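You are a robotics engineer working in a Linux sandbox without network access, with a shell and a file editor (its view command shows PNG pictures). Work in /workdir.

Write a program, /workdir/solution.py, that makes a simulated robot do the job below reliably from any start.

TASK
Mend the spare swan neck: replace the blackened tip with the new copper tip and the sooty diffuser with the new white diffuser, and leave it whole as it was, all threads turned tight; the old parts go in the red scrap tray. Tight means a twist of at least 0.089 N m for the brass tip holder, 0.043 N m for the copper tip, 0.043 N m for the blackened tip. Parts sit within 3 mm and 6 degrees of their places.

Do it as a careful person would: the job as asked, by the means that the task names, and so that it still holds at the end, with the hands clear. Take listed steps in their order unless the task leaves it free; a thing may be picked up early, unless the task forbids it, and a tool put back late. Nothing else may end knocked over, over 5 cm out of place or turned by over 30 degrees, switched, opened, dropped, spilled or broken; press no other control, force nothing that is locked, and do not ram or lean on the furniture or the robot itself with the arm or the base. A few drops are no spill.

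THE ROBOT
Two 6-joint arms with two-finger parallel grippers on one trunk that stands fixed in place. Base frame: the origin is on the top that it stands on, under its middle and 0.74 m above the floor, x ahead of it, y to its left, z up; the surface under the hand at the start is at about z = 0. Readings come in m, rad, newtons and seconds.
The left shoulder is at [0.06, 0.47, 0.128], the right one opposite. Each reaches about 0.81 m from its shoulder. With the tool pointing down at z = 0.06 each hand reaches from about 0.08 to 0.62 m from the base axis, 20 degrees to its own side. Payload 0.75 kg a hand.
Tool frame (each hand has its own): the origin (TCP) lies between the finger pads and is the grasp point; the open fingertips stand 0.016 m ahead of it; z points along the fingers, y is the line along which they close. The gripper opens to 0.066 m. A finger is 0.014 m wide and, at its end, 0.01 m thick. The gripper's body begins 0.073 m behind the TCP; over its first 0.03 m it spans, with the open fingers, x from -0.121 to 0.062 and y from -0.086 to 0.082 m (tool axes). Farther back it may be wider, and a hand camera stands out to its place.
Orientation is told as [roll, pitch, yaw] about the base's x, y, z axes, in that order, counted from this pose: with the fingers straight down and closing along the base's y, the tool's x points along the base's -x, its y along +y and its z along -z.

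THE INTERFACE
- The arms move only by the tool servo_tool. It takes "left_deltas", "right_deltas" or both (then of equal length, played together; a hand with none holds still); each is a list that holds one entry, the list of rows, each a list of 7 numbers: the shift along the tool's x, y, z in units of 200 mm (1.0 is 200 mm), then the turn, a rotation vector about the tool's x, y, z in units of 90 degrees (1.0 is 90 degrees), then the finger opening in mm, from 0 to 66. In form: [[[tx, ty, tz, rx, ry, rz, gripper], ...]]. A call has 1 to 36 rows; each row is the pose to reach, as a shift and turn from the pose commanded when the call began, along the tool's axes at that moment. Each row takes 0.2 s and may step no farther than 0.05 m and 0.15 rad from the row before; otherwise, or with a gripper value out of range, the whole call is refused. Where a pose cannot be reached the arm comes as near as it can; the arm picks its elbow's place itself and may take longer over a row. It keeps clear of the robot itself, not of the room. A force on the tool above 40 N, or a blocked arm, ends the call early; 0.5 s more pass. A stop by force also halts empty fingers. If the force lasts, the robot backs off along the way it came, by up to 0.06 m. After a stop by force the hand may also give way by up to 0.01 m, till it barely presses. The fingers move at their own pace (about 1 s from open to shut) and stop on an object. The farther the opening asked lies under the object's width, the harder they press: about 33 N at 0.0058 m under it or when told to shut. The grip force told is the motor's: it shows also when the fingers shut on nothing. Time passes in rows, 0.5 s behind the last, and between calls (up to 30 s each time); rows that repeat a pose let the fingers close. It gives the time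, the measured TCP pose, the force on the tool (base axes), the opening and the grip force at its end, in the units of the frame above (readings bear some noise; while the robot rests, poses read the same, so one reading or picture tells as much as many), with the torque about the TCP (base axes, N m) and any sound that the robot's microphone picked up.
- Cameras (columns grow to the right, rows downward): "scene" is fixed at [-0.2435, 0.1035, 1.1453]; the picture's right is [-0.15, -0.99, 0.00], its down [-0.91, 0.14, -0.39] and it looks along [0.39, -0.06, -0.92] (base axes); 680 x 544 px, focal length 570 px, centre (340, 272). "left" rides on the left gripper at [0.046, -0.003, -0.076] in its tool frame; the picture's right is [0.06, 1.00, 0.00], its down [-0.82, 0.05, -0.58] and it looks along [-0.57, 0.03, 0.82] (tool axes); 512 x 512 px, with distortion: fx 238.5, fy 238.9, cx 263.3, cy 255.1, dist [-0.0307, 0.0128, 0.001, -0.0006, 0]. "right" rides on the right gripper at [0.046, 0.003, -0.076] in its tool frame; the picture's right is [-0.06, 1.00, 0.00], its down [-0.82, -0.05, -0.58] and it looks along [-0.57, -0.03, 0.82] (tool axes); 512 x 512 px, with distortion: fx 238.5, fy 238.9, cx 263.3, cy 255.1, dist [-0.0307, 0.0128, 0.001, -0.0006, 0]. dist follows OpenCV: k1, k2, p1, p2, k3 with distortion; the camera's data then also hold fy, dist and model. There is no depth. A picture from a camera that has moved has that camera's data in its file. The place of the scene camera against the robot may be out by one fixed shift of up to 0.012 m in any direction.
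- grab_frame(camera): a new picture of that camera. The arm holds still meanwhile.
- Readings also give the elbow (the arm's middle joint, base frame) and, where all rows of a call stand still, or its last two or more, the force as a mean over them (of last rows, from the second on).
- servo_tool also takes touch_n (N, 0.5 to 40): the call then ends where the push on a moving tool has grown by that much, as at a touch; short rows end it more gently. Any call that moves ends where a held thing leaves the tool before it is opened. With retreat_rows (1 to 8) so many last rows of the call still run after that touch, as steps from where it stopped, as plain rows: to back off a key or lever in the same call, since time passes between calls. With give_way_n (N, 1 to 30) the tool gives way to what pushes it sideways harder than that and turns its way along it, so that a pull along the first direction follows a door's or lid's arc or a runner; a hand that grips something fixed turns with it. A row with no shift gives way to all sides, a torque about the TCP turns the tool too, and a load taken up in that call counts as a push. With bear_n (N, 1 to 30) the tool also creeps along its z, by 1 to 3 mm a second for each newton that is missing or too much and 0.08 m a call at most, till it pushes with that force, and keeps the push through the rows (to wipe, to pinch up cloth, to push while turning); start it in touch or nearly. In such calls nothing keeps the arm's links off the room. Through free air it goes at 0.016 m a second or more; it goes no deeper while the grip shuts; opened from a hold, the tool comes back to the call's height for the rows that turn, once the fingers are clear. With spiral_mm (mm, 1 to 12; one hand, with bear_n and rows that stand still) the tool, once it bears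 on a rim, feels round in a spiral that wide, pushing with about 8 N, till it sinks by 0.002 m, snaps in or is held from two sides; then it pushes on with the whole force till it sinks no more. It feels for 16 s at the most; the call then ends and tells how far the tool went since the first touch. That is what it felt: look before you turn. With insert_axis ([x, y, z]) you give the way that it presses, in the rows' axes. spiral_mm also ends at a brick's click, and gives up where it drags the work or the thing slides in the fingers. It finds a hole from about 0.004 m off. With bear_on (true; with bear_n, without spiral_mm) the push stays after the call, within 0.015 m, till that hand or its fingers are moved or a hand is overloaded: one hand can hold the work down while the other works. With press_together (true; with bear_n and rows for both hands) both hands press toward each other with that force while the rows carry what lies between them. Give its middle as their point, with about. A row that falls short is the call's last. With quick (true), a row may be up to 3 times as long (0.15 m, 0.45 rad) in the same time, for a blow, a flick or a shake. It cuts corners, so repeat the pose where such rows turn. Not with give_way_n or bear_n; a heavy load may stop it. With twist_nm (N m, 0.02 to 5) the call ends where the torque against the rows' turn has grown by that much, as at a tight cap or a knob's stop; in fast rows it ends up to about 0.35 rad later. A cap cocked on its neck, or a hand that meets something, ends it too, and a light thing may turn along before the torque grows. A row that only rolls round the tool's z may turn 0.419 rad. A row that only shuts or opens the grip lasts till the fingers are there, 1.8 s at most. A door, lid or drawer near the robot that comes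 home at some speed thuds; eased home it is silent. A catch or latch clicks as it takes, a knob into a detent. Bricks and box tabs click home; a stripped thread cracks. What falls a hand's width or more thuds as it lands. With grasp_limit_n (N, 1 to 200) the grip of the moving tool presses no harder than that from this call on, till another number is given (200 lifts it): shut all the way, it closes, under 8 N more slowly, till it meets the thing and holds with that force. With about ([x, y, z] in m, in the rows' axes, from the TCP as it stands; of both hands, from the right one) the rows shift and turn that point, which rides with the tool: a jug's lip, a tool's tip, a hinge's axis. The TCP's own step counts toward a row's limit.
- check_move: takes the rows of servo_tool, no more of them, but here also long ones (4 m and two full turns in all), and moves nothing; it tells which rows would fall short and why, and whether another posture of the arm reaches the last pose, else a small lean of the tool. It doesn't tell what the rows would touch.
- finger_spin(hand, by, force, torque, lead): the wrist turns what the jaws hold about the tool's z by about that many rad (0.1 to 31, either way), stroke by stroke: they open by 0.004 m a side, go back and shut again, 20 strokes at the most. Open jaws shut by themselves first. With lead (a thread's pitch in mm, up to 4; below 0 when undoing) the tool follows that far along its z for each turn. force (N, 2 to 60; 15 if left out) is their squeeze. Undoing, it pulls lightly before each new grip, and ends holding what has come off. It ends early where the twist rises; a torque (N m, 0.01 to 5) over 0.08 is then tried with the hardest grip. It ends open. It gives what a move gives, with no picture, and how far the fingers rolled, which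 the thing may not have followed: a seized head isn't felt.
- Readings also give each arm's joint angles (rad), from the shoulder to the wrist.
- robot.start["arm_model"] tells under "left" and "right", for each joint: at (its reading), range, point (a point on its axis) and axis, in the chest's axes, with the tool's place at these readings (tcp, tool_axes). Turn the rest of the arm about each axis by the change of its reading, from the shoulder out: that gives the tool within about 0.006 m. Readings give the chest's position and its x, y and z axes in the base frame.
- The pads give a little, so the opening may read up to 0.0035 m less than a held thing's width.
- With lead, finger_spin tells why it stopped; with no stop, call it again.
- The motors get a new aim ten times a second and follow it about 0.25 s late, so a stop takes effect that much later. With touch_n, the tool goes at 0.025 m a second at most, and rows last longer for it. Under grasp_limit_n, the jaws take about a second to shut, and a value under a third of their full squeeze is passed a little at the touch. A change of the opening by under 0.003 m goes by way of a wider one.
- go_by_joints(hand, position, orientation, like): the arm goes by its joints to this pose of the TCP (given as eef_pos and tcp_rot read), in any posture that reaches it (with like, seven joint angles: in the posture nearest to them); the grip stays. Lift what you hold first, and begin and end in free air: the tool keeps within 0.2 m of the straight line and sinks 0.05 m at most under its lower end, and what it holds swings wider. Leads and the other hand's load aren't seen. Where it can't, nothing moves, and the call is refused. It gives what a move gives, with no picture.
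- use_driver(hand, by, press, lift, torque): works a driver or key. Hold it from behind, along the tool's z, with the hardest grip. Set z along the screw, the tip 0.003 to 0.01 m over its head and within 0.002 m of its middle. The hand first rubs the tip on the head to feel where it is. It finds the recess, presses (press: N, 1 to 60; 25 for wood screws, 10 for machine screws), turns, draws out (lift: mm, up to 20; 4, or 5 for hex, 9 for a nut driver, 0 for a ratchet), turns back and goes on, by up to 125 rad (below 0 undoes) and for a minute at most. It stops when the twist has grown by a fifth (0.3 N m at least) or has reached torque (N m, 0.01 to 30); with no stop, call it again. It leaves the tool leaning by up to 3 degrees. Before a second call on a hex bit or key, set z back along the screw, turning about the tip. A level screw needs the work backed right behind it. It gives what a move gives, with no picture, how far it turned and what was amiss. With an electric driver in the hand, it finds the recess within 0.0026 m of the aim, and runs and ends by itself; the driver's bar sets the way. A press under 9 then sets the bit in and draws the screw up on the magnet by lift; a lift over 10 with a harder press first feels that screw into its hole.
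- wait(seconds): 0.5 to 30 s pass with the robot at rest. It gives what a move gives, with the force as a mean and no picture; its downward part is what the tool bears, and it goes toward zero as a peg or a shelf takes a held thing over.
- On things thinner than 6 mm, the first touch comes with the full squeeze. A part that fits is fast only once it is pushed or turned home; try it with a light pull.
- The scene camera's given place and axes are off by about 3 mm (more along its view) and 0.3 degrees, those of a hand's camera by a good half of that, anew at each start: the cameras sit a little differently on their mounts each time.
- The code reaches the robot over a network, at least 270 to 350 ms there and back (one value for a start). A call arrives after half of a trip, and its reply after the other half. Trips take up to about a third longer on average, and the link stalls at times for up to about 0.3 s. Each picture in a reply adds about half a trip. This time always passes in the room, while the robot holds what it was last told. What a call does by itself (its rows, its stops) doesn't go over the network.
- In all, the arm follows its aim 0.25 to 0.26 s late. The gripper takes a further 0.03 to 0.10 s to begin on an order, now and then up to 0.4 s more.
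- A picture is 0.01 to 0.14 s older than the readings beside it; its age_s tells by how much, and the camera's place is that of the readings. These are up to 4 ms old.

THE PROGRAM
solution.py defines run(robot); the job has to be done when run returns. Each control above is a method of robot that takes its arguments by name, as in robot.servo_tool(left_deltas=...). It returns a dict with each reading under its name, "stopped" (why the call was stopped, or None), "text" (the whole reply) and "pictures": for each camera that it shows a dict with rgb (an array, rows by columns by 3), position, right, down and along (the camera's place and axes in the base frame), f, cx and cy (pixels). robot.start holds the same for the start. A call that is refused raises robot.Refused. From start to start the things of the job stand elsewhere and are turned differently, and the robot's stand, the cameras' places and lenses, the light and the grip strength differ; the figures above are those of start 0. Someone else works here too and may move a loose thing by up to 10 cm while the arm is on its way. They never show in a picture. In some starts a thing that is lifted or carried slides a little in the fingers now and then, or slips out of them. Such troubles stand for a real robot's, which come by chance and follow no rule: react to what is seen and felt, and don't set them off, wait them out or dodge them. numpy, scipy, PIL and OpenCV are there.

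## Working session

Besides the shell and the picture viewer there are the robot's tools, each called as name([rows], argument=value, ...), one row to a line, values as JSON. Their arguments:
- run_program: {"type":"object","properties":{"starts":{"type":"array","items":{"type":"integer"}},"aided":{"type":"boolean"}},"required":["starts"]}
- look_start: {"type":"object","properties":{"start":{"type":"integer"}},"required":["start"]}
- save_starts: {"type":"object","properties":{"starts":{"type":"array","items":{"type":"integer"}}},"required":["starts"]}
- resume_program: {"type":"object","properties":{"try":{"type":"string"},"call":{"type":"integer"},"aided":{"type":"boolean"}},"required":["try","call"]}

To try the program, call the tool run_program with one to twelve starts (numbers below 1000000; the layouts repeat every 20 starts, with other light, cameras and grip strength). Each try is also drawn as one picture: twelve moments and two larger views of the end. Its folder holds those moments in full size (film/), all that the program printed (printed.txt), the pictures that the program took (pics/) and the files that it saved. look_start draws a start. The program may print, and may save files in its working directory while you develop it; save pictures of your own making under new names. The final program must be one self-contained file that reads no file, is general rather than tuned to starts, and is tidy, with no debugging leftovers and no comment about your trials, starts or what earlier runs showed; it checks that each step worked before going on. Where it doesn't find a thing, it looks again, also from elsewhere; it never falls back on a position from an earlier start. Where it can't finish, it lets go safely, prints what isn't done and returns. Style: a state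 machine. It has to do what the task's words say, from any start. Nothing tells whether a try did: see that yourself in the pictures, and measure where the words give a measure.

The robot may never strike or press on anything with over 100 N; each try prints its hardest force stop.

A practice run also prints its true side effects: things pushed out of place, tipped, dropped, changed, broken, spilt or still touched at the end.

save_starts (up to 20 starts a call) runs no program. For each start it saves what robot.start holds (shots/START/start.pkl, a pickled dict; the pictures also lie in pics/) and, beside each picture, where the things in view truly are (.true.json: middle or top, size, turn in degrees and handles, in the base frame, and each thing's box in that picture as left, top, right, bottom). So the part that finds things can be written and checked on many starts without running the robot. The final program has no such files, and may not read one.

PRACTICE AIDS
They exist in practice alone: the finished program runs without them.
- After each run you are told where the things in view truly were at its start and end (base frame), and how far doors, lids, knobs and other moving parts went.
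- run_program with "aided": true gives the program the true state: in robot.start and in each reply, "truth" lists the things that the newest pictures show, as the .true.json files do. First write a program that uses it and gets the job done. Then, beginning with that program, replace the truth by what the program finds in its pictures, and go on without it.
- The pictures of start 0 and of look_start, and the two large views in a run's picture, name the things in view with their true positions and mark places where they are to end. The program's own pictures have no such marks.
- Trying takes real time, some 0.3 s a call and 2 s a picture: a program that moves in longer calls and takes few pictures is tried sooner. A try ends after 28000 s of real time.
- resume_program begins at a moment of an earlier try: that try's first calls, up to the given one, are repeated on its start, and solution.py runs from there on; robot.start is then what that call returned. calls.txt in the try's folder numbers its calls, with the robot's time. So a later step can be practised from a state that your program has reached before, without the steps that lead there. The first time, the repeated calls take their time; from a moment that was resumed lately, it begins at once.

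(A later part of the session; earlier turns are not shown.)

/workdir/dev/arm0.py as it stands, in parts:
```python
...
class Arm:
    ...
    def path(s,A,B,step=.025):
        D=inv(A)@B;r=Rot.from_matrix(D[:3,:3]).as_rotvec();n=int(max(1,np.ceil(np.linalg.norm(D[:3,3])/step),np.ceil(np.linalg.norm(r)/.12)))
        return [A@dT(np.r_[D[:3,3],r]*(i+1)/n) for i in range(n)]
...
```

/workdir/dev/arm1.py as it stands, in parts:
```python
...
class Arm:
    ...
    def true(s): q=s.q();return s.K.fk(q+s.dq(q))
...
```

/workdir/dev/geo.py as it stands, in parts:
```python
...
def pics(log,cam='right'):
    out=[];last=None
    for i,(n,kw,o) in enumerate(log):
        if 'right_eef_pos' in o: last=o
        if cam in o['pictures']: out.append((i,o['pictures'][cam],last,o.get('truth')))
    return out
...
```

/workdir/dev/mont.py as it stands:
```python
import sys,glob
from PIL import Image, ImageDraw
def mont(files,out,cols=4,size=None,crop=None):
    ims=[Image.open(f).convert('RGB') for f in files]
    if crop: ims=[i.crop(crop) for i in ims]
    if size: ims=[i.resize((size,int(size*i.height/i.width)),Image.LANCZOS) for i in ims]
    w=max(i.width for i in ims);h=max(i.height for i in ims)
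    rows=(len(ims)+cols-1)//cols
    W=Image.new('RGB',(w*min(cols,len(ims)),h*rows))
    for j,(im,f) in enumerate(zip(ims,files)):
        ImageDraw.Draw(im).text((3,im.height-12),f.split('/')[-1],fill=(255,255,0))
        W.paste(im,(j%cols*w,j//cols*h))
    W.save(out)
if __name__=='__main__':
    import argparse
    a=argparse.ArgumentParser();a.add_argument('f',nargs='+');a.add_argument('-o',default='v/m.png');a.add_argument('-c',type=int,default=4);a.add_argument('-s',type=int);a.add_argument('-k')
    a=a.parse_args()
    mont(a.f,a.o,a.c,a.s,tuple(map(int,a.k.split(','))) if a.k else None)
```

View /workdir/v/m.png

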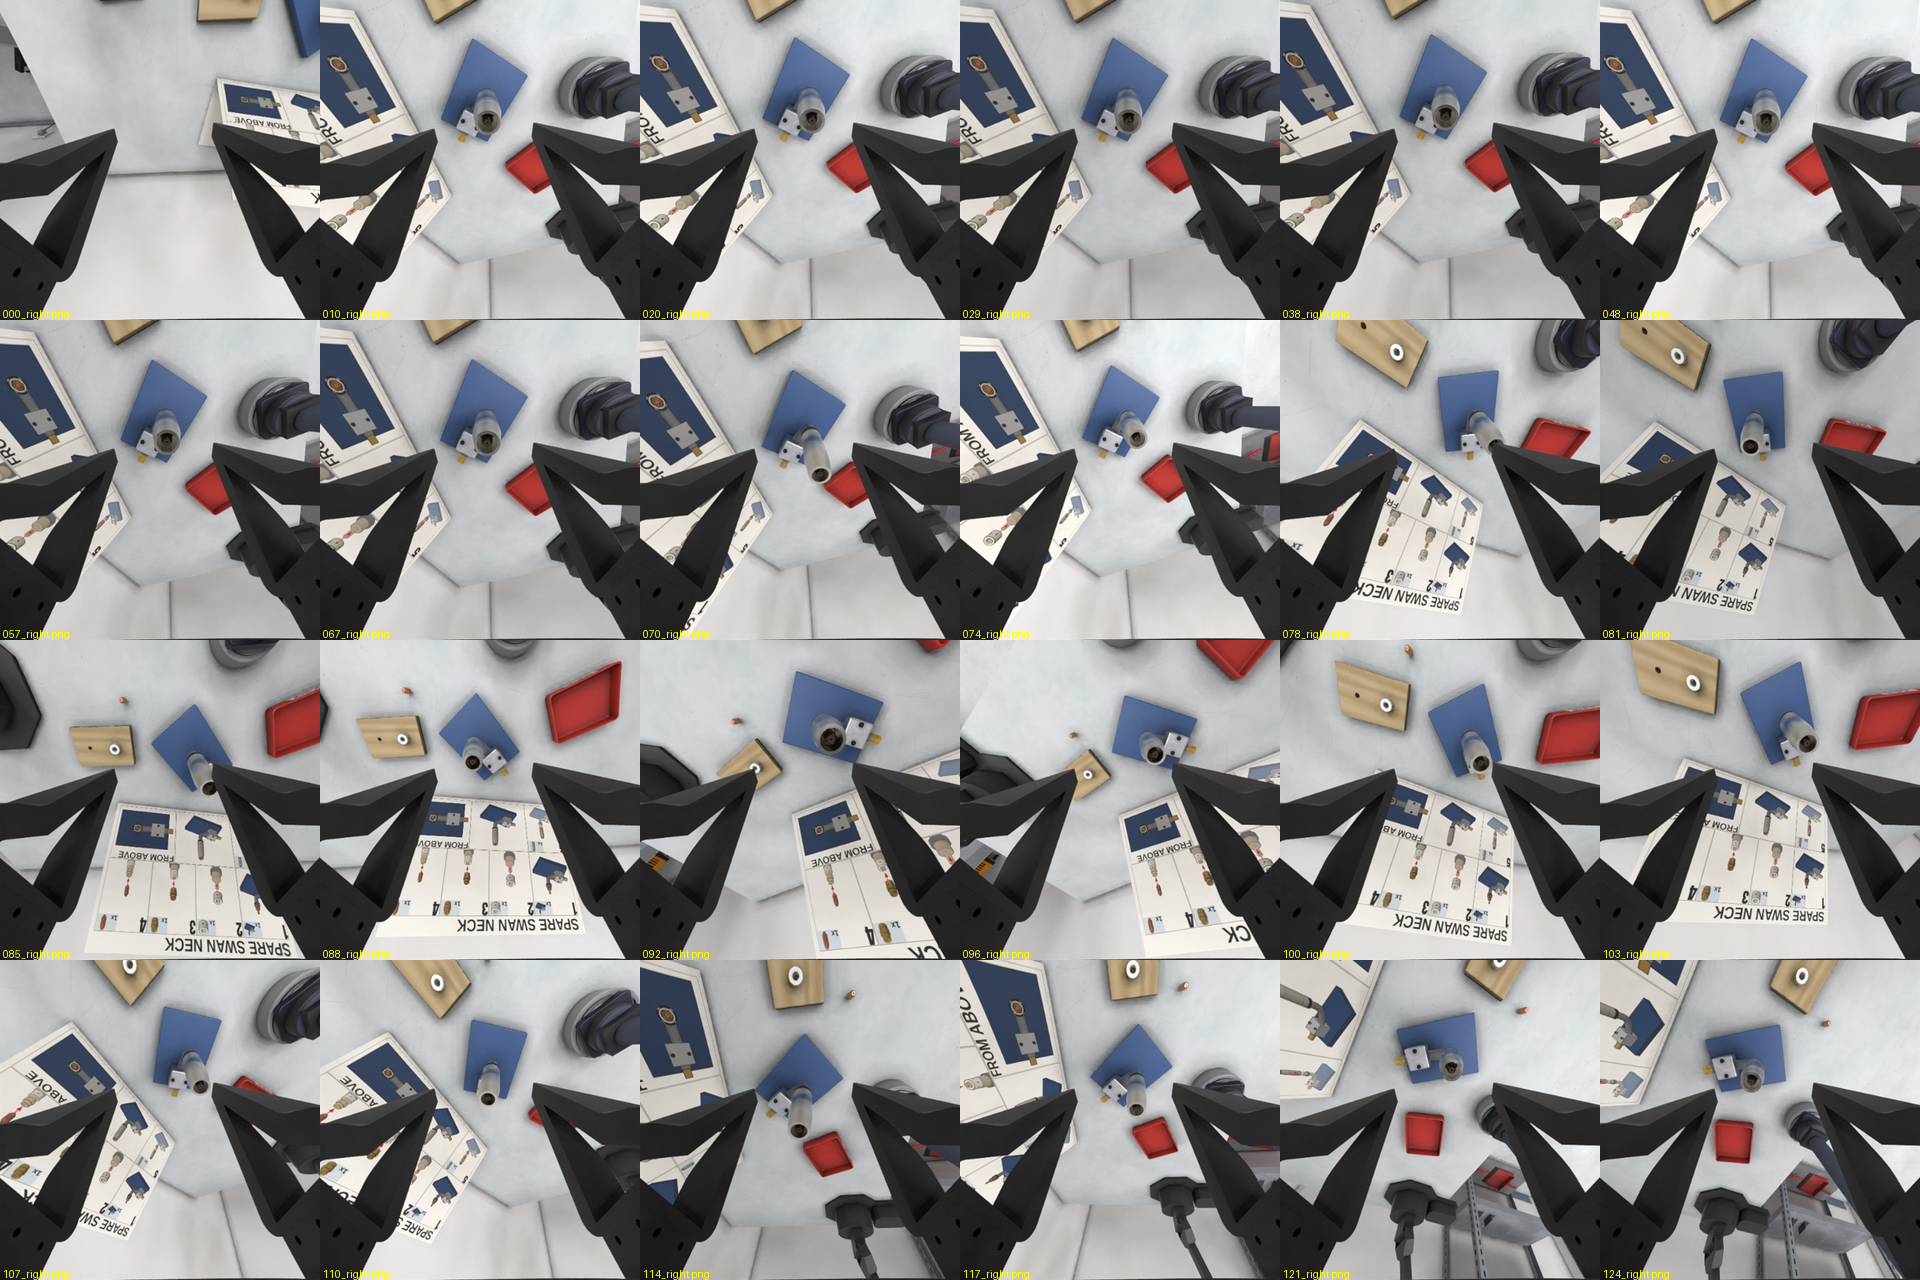

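```bash
cd /workdir && for r in 005_start0 008_start2 016_start2 017_start2 020_start2 021_start2 022_start2 024_start2 025_start2 029_start2; do echo $r $(ls runs/$r/pics | grep right.png | sed 's/_right.png//' | tr '\n' ' '); done; python3 - <<'E'
import sys;sys.path.insert(0,'dev')
from geo import *
for r in '008_start2 017_start2 020_start2 024_start2 025_start2'.split():
    log=pickle.load(open(f'runs/{r}/log.pkl','rb'))
    print(r)
    for i,p,o,t in pics(log):
        if o: print('  ',i,o['right_eef_pos'],o['right_width'],round(o['right_joint angles'][6],2),end=';')
    print()
E
```

```text
005_start0 000 005 008 012 015 019 023 026 030 034 037 041 044 048
008_start2 000 010 012 022 024 028 031 034 039 043 046 050
016_start2 052 053 066 071 076 081 086 088 101 107 113 120 126 132 138 146 150 159 173 177 182 186 190
017_start2 139
020_start2 176 179 182 186 189 191 197 203 208 214 216 223 225 232 234 236 238
021_start2 240 243 244 247 249 252 254 256 258 260 265 267 269 271 273 275 278 285 287 289 292 294 296 298 306 308 310 312 314 316 318 326 328 330 332 334 337
022_start2 241 244 245 249 251 253 258 260 262 265 267 269 275 277 279 282 284 286 293 295 297 300 302 305 307 309
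024_start2 269 270 280 282 285 287 289 291 293 298 301 304 306 311 315 319 324 327 333 340 346 353 359 364
025_start2 366 367 372 375 378 381 383 387 389 392 396 403 406 408 415 421 428 434 441 444 447 450 453 456 459 463 466 469 472 475 478 481 484 487 491 494 497 500 503 506 509 512
029_start2 552 557 559 561 563 565 568 570 572 574 576 578 580 582 584 586 590
008_start2
   0 [0.3154, -0.3861, 0.3492] 0.066 0.32;   7 [0.1729, -0.0753, 0.1632] 0.0451 -0.01;   9 [0.1734, -0.0754, 0.1625] 0.027 -0.01;   17 [0.1717, -0.0752, 0.1908] 0.0269 -0.0;   19 [0.171, -0.0745, 0.2792] 0.0269 0.0;   22 [0.2927, -0.2672, 0.0683] 0.0269 -0.57;   24 [0.293, -0.2673, 0.0537] 0.0269 -0.57;   27 [0.2911, -0.2687, 0.1448] 0.0655 -0.57;   31 [0.1705, -0.1659, 0.2029] 0.0655 -0.71;   34 [0.1755, -0.1203, 0.1857] 0.0655 -1.25;   37 [0.1728, -0.098, 0.1943] 0.0655 -0.5;   40 [0.1717, -0.073, 0.221] 0.0655 -0.0;
017_start2
   0 [0.1737, -0.0753, 0.1863] 0.0083 -2.34;
020_start2
   7 [0.1729, -0.0747, 0.1642] 0.0137 2.37;   10 [0.1728, -0.0747, 0.1642] 0.0137 2.31;   13 [0.1728, -0.0748, 0.1642] 0.0137 2.25;   16 [0.1727, -0.0748, 0.1642] 0.0137 2.19;   19 [0.1727, -0.0749, 0.1643] 0.0137 2.12;   21 [0.1742, -0.0759, 0.1651] 0.0137 -1.76;   26 [0.1751, -0.0758, 0.1658] 0.0139 -1.75;   31 [0.1745, -0.0758, 0.1671] 0.0136 -1.76;   36 [0.1743, -0.0757, 0.1684] 0.0132 -1.76;   41 [0.174, -0.0759, 0.1693] 0.0139 -1.76;   43 [0.1741, -0.0766, 0.1694] 0.0139 -1.76;   49 [0.1739, -0.0766, 0.1705] 0.0137 -1.75;   51 [0.1737, -0.0775, 0.1705] 0.0137 -1.75;   57 [0.1735, -0.0777, 0.1722] 0.0136 -1.74;   59 [0.1735, -0.0769, 0.176] 0.0136 -1.74;   61 [0.1732, -0.0769, 0.1955] 0.0136 -1.74;   63 [0.1734, -0.0769, 0.1957] 0.0136 -0.01;
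024_start2
   0 [0.1735, -0.0774, 0.1773] 0.0181 0.01;   1 [0.1735, -0.0774, 0.1773] 0.0181 0.01;   10 [0.1296, 0.1326, 0.149] 0.0303 0.0;   12 [0.1721, -0.0245, 0.251] 0.0303 0.0;   15 [0.167, -0.2236, 0.0791] 0.0303 0.01;   17 [0.166, -0.2245, 0.0373] 0.0303 0.01;   19 [0.1661, -0.2243, 0.0373] 0.0182 0.01;   21 [0.1661, -0.224, 0.0444] 0.0182 0.01;   23 [0.1664, -0.2238, 0.0696] 0.0182 0.01;   27 [0.1728, -0.0768, 0.1862] 0.0182 0.0;   30 [0.1743, -0.0771, 0.168] 0.0182 0.0;   33 [0.1741, -0.0776, 0.1437] 0.0182 0.0;   35 [0.1741, -0.0776, 0.1439] 0.0351 0.0;   39 [0.27, -0.3774, 0.0667] 0.0351 0.01;   43 [0.2727, -0.3756, 0.0229] 0.0137 -0.01;   47 [0.173, -0.0774, 0.1967] 0.0137 -2.1;   52 [0.1706, -0.0793, 0.1689] 0.0137 -2.09;   54 [0.1724, -0.0802, 0.1685] 0.0137 2.08;   60 [0.1702, -0.0781, 0.167] 0.014 2.09;   66 [0.1708, -0.0786, 0.1662] 0.0139 2.09;   72 [0.1704, -0.0785, 0.165] 0.0136 2.08;   78 [0.1706, -0.0784, 0.1639] 0.0139 2.09;   84 [0.171, -0.0788, 0.1635] 0.0137 2.09;   89 [0.1702, -0.0784, 0.1634] 0.0136 -1.57;
025_start2
   0 [0.1709, -0.0784, 0.1638] 0.0136 -1.72;   1 [0.1709, -0.0784, 0.1638] 0.0136 -1.72;   5 [0.1708, -0.0784, 0.1638] 0.0136 -1.67;   8 [0.1708, -0.0783, 0.1638] 0.0136 -1.62;   11 [0.1708, -0.0783, 0.1638] 0.0136 -1.55;   14 [0.1709, -0.0783, 0.1638] 0.0137 -1.5;   16 [0.1709, -0.0782, 0.1639] 0.0301 -1.48;   20 [0.0842, -0.1959, 0.0786] 0.0301 0.01;   22 [0.0844, -0.1956, 0.0247] 0.0301 0.01;   24 [0.0844, -0.1956, 0.0248] 0.0083 0.01;   28 [0.1705, -0.0767, 0.2163] 0.0089 -2.3;   35 [0.1688, -0.0781, 0.1969] 0.0089 -2.3;   38 [0.1691, -0.079, 0.1923] 0.0089 -2.3;   40 [0.1706, -0.0799, 0.1916] 0.0089 2.4;   46 [0.1695, -0.0786, 0.1912] 0.0086 2.41;   52 [0.1698, -0.0786, 0.1908] 0.0085 2.41;   58 [0.1696, -0.0786, 0.19] 0.0085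 2.41;   64 [0.1694, -0.0784, 0.1892] 0.0086 2.41;   70 [0.1694, -0.0785, 0.1892] 0.0082 -0.44;   73 [0.1693, -0.0786, 0.1891] 0.0082 -0.29;   76 [0.1692, -0.0786, 0.1891] 0.0082 -0.14;   79 [0.1692, -0.0786, 0.1891] 0.0082 0.01;   82 [0.1691, -0.0785, 0.189] 0.0082 0.16;   85 [0.1691, -0.0785, 0.189] 0.0082 0.31;   88 [0.169, -0.0785, 0.189] 0.0082 0.46;   91 [0.169, -0.0784, 0.189] 0.0082 0.61;   94 [0.169, -0.0784, 0.1889] 0.0082 0.75;   97 [0.1689, -0.0783, 0.1889] 0.0082 0.9;   100 [0.1689, -0.0783, 0.1889] 0.0082 1.05;   103 [0.1686, -0.0782, 0.1886] 0.0083 1.21;   106 [0.1684, -0.0782, 0.1886] 0.0086 1.36;   109 [0.1681, -0.078, 0.1886] 0.0086 1.51;   112 [0.1678, -0.0777, 0.1889] 0.0085 1.66;   115 [0.1679, -0.0775, 0.1889] 0.0082 1.81;   118 [0.1682, -0.0774, 0.189] 0.0082 1.96;   121 [0.1686, -0.0773, 0.189] 0.0084 2.1;   124 [0.1689, -0.0776, 0.1891] 0.0085 2.26;   127 [0.1692, -0.0779, 0.1892] 0.0085 2.41;   130 [0.1693, -0.0779, 0.1892] 0.0085 2.56;   133 [0.1694, -0.078, 0.1891] 0.0084 2.71;   136 [0.1694, -0.0782, 0.1891] 0.0085 2.86;   139 [0.1696, -0.0783, 0.1891] 0.0084 3.0;
```

```bash
cd /workdir && python3 dev/mont.py runs/008_start2/pics/{046,050}_right.png runs/016_start2/pics/{053,190}_right.png runs/020_start2/pics/238_right.png runs/024_start2/pics/{269,298,301,311,319}_right.png runs/025_start2/pics/{396,403}_right.png -c 4 -s 480 -k 180,110,340,270 -o v/m.png;  python3 dev/mont.py runs/024_start2/pics/{285,287,289,311,315}_right.png runs/025_start2/pics/{387,389,392}_right.png runs/029_start2/pics/{557,561,565}_right.png runs/008_start2/pics/012_right.png -c 4 -s 480 -k 140,60,380,300 -o v/m2.png
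```

```text
(no output)
```

View /workdir/v/m.png

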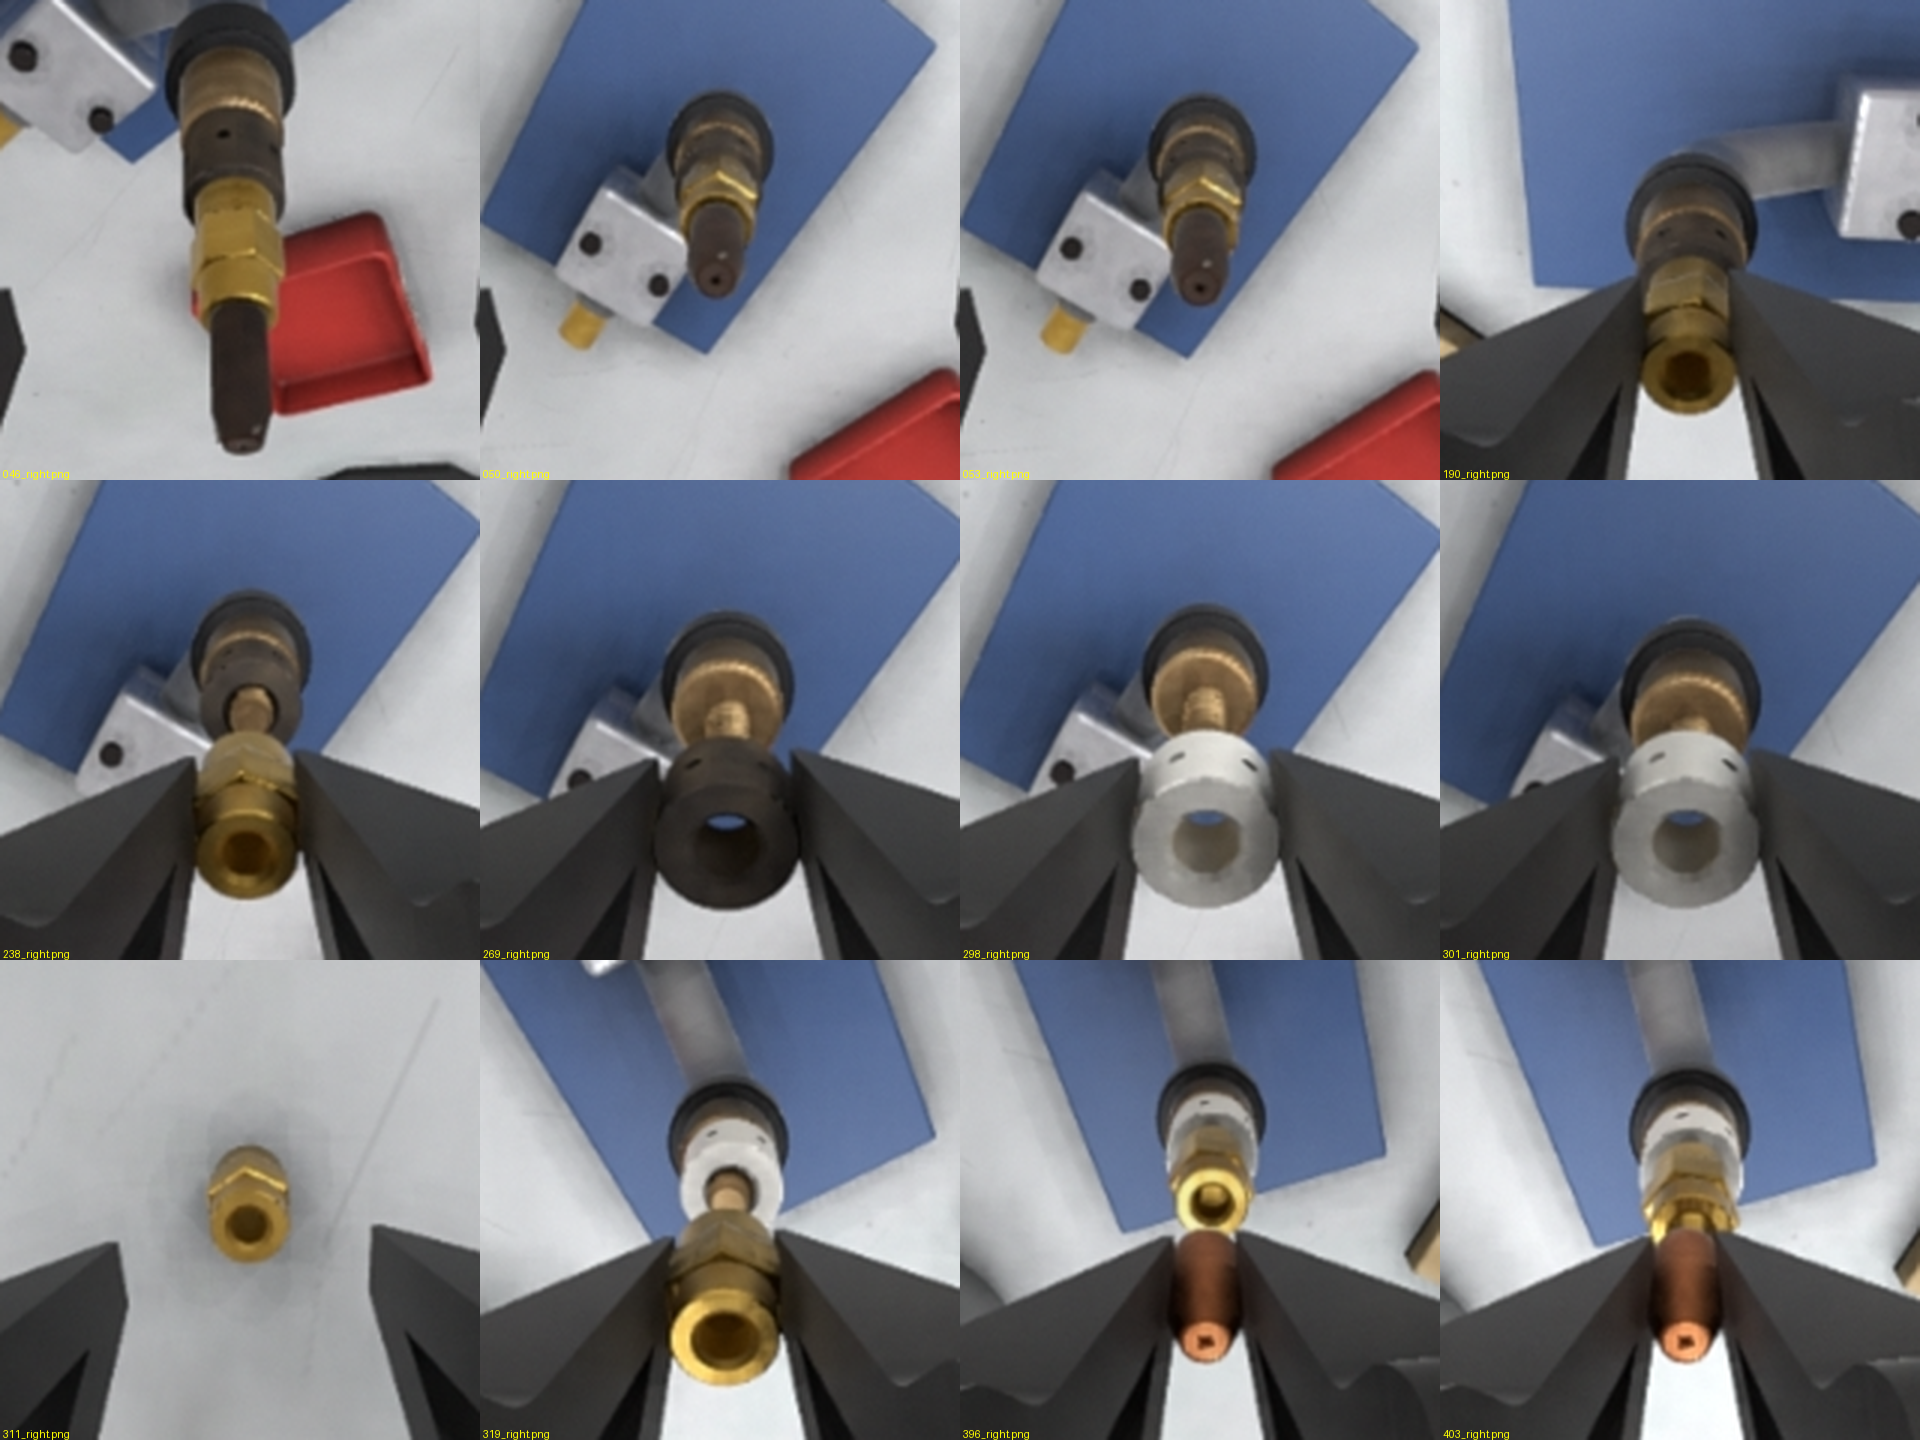

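View /workdir/v/m2.png

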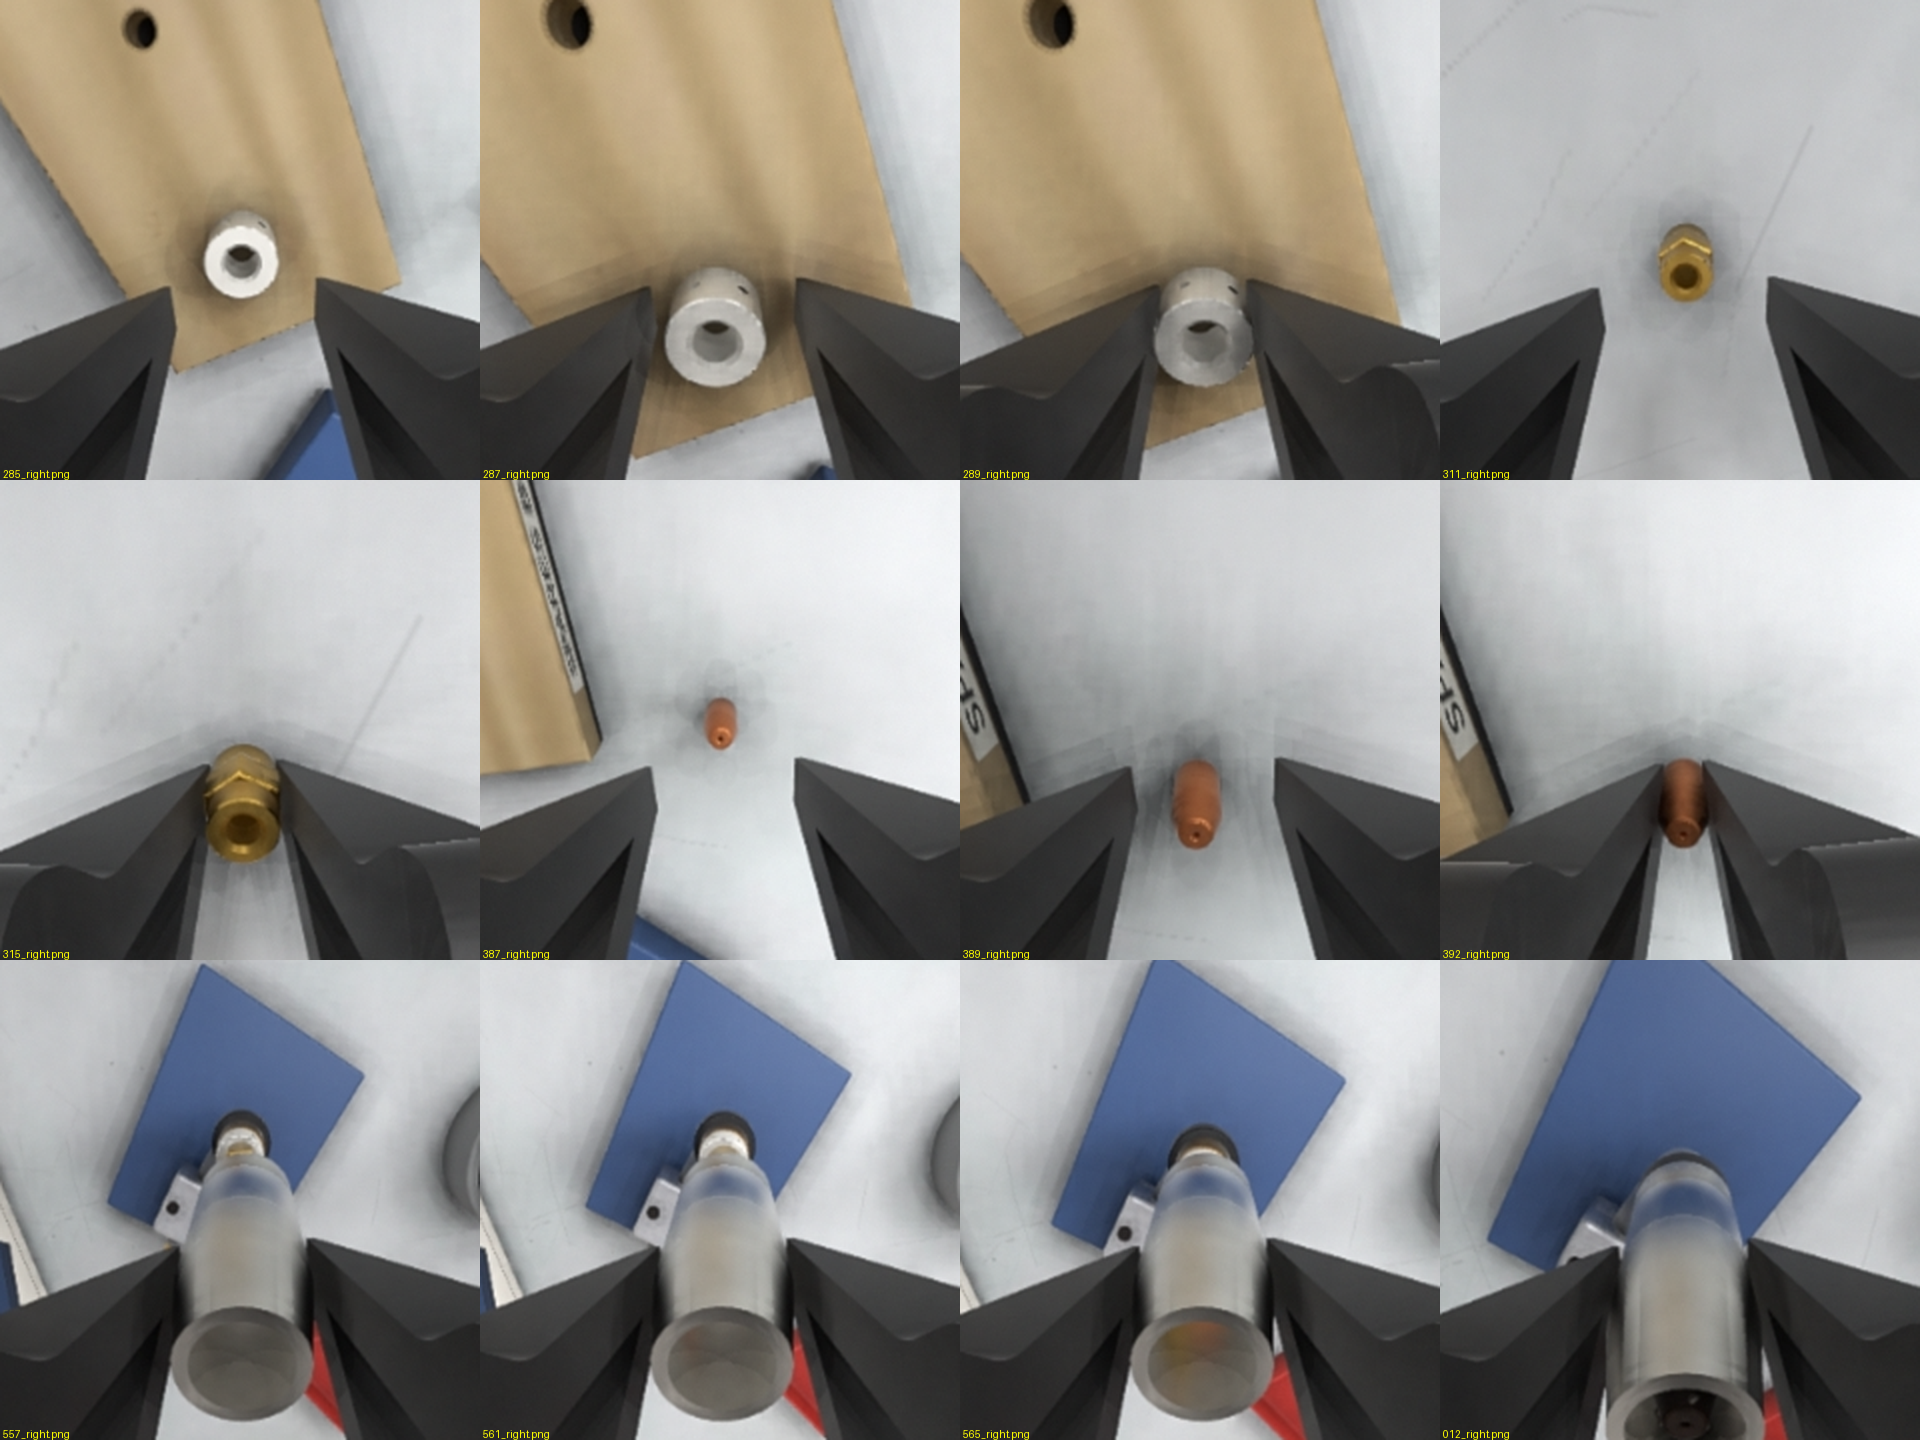

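```bash
cd /workdir && python3 - <<'E'
import pickle,glob,json,cv2
import numpy as np
np.set_printoptions(precision=3,suppress=True,linewidth=200)
ims=[];L={}
for s in range(20):
    T={}
    for f in sorted(glob.glob(f'shots/{s}/pics/*.true.json')):
        t=json.load(open(f));t=t if isinstance(t,list) else t.get('things',t)
        for x in t:
            if 'centre' in x: T[x['name']]=x
    L[s]=T
    g=lambda n:(T[n]['centre'][:2],T[n]['yaw']) if n in T else None
    n=np.array(T['nickel gas shroud']['centre'][:2]);lf=T['neck leaflet'];a=np.radians(lf['yaw']);nn=np.array([-np.sin(a),np.cos(a)])
    c=T.get('copper tip')
    print(s,'neck',g('nickel gas shroud'),'dpole %.3f'%np.linalg.norm(n),'dleaf %.3f'%abs((n-lf['centre'][:2])@nn),'leaf',g('neck leaflet'),'board',g('spares board'),'cu',c and (c['centre'],c['tilt']), c and 'r %.3f dn %.3f'%(np.hypot(c['centre'][0]-.06,c['centre'][1]+.47),np.linalg.norm(n-c['centre'][:2])))
    im=np.full((400,380,3),255,np.uint8);f=lambda p:(int(130-p[1]*400),int(280-p[0]*400))
    for k,x in T.items():
        a=np.radians(x['yaw']);R=np.array([[np.cos(a),-np.sin(a)],[np.sin(a),np.cos(a)]]);h=np.array(x['size'][:2])/2
        P=np.array([f(x['centre'][:2]+R@(h*q)) for q in [(1,1),(1,-1),(-1,-1),(-1,1)]]);cv2.polylines(im,[P],True,(0,0,255) if 'copper' in k else (0,0,0),2 if 'copper' in k else 1)
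    cv2.circle(im,f((0,0)),24,(99,99,99));cv2.circle(im,f((.06,-.47)),48,(99,99,99));cv2.putText(im,str(s),(5,20),0,.6,(0,0,0))
    for p in[(.3,-.45),(.25,-.55)]: cv2.circle(im,f(p),4,(0,160,0))
    ims.append(im[30:330])
pickle.dump(L,open('dev/layouts.pkl','wb'))
cv2.imwrite('v/m.png',np.vstack([np.hstack(ims[i:i+5]) for i in range(0,20,5)]))
E
python3 dev/mont.py shots/{9,10,19,0}/pics/*scene*.png -c 2 -s 900 -o v/m2.png
```

```text
Traceback (most recent call last):
  File "<stdin>", line 13, in <module>
KeyError: 'neck leaflet'
```

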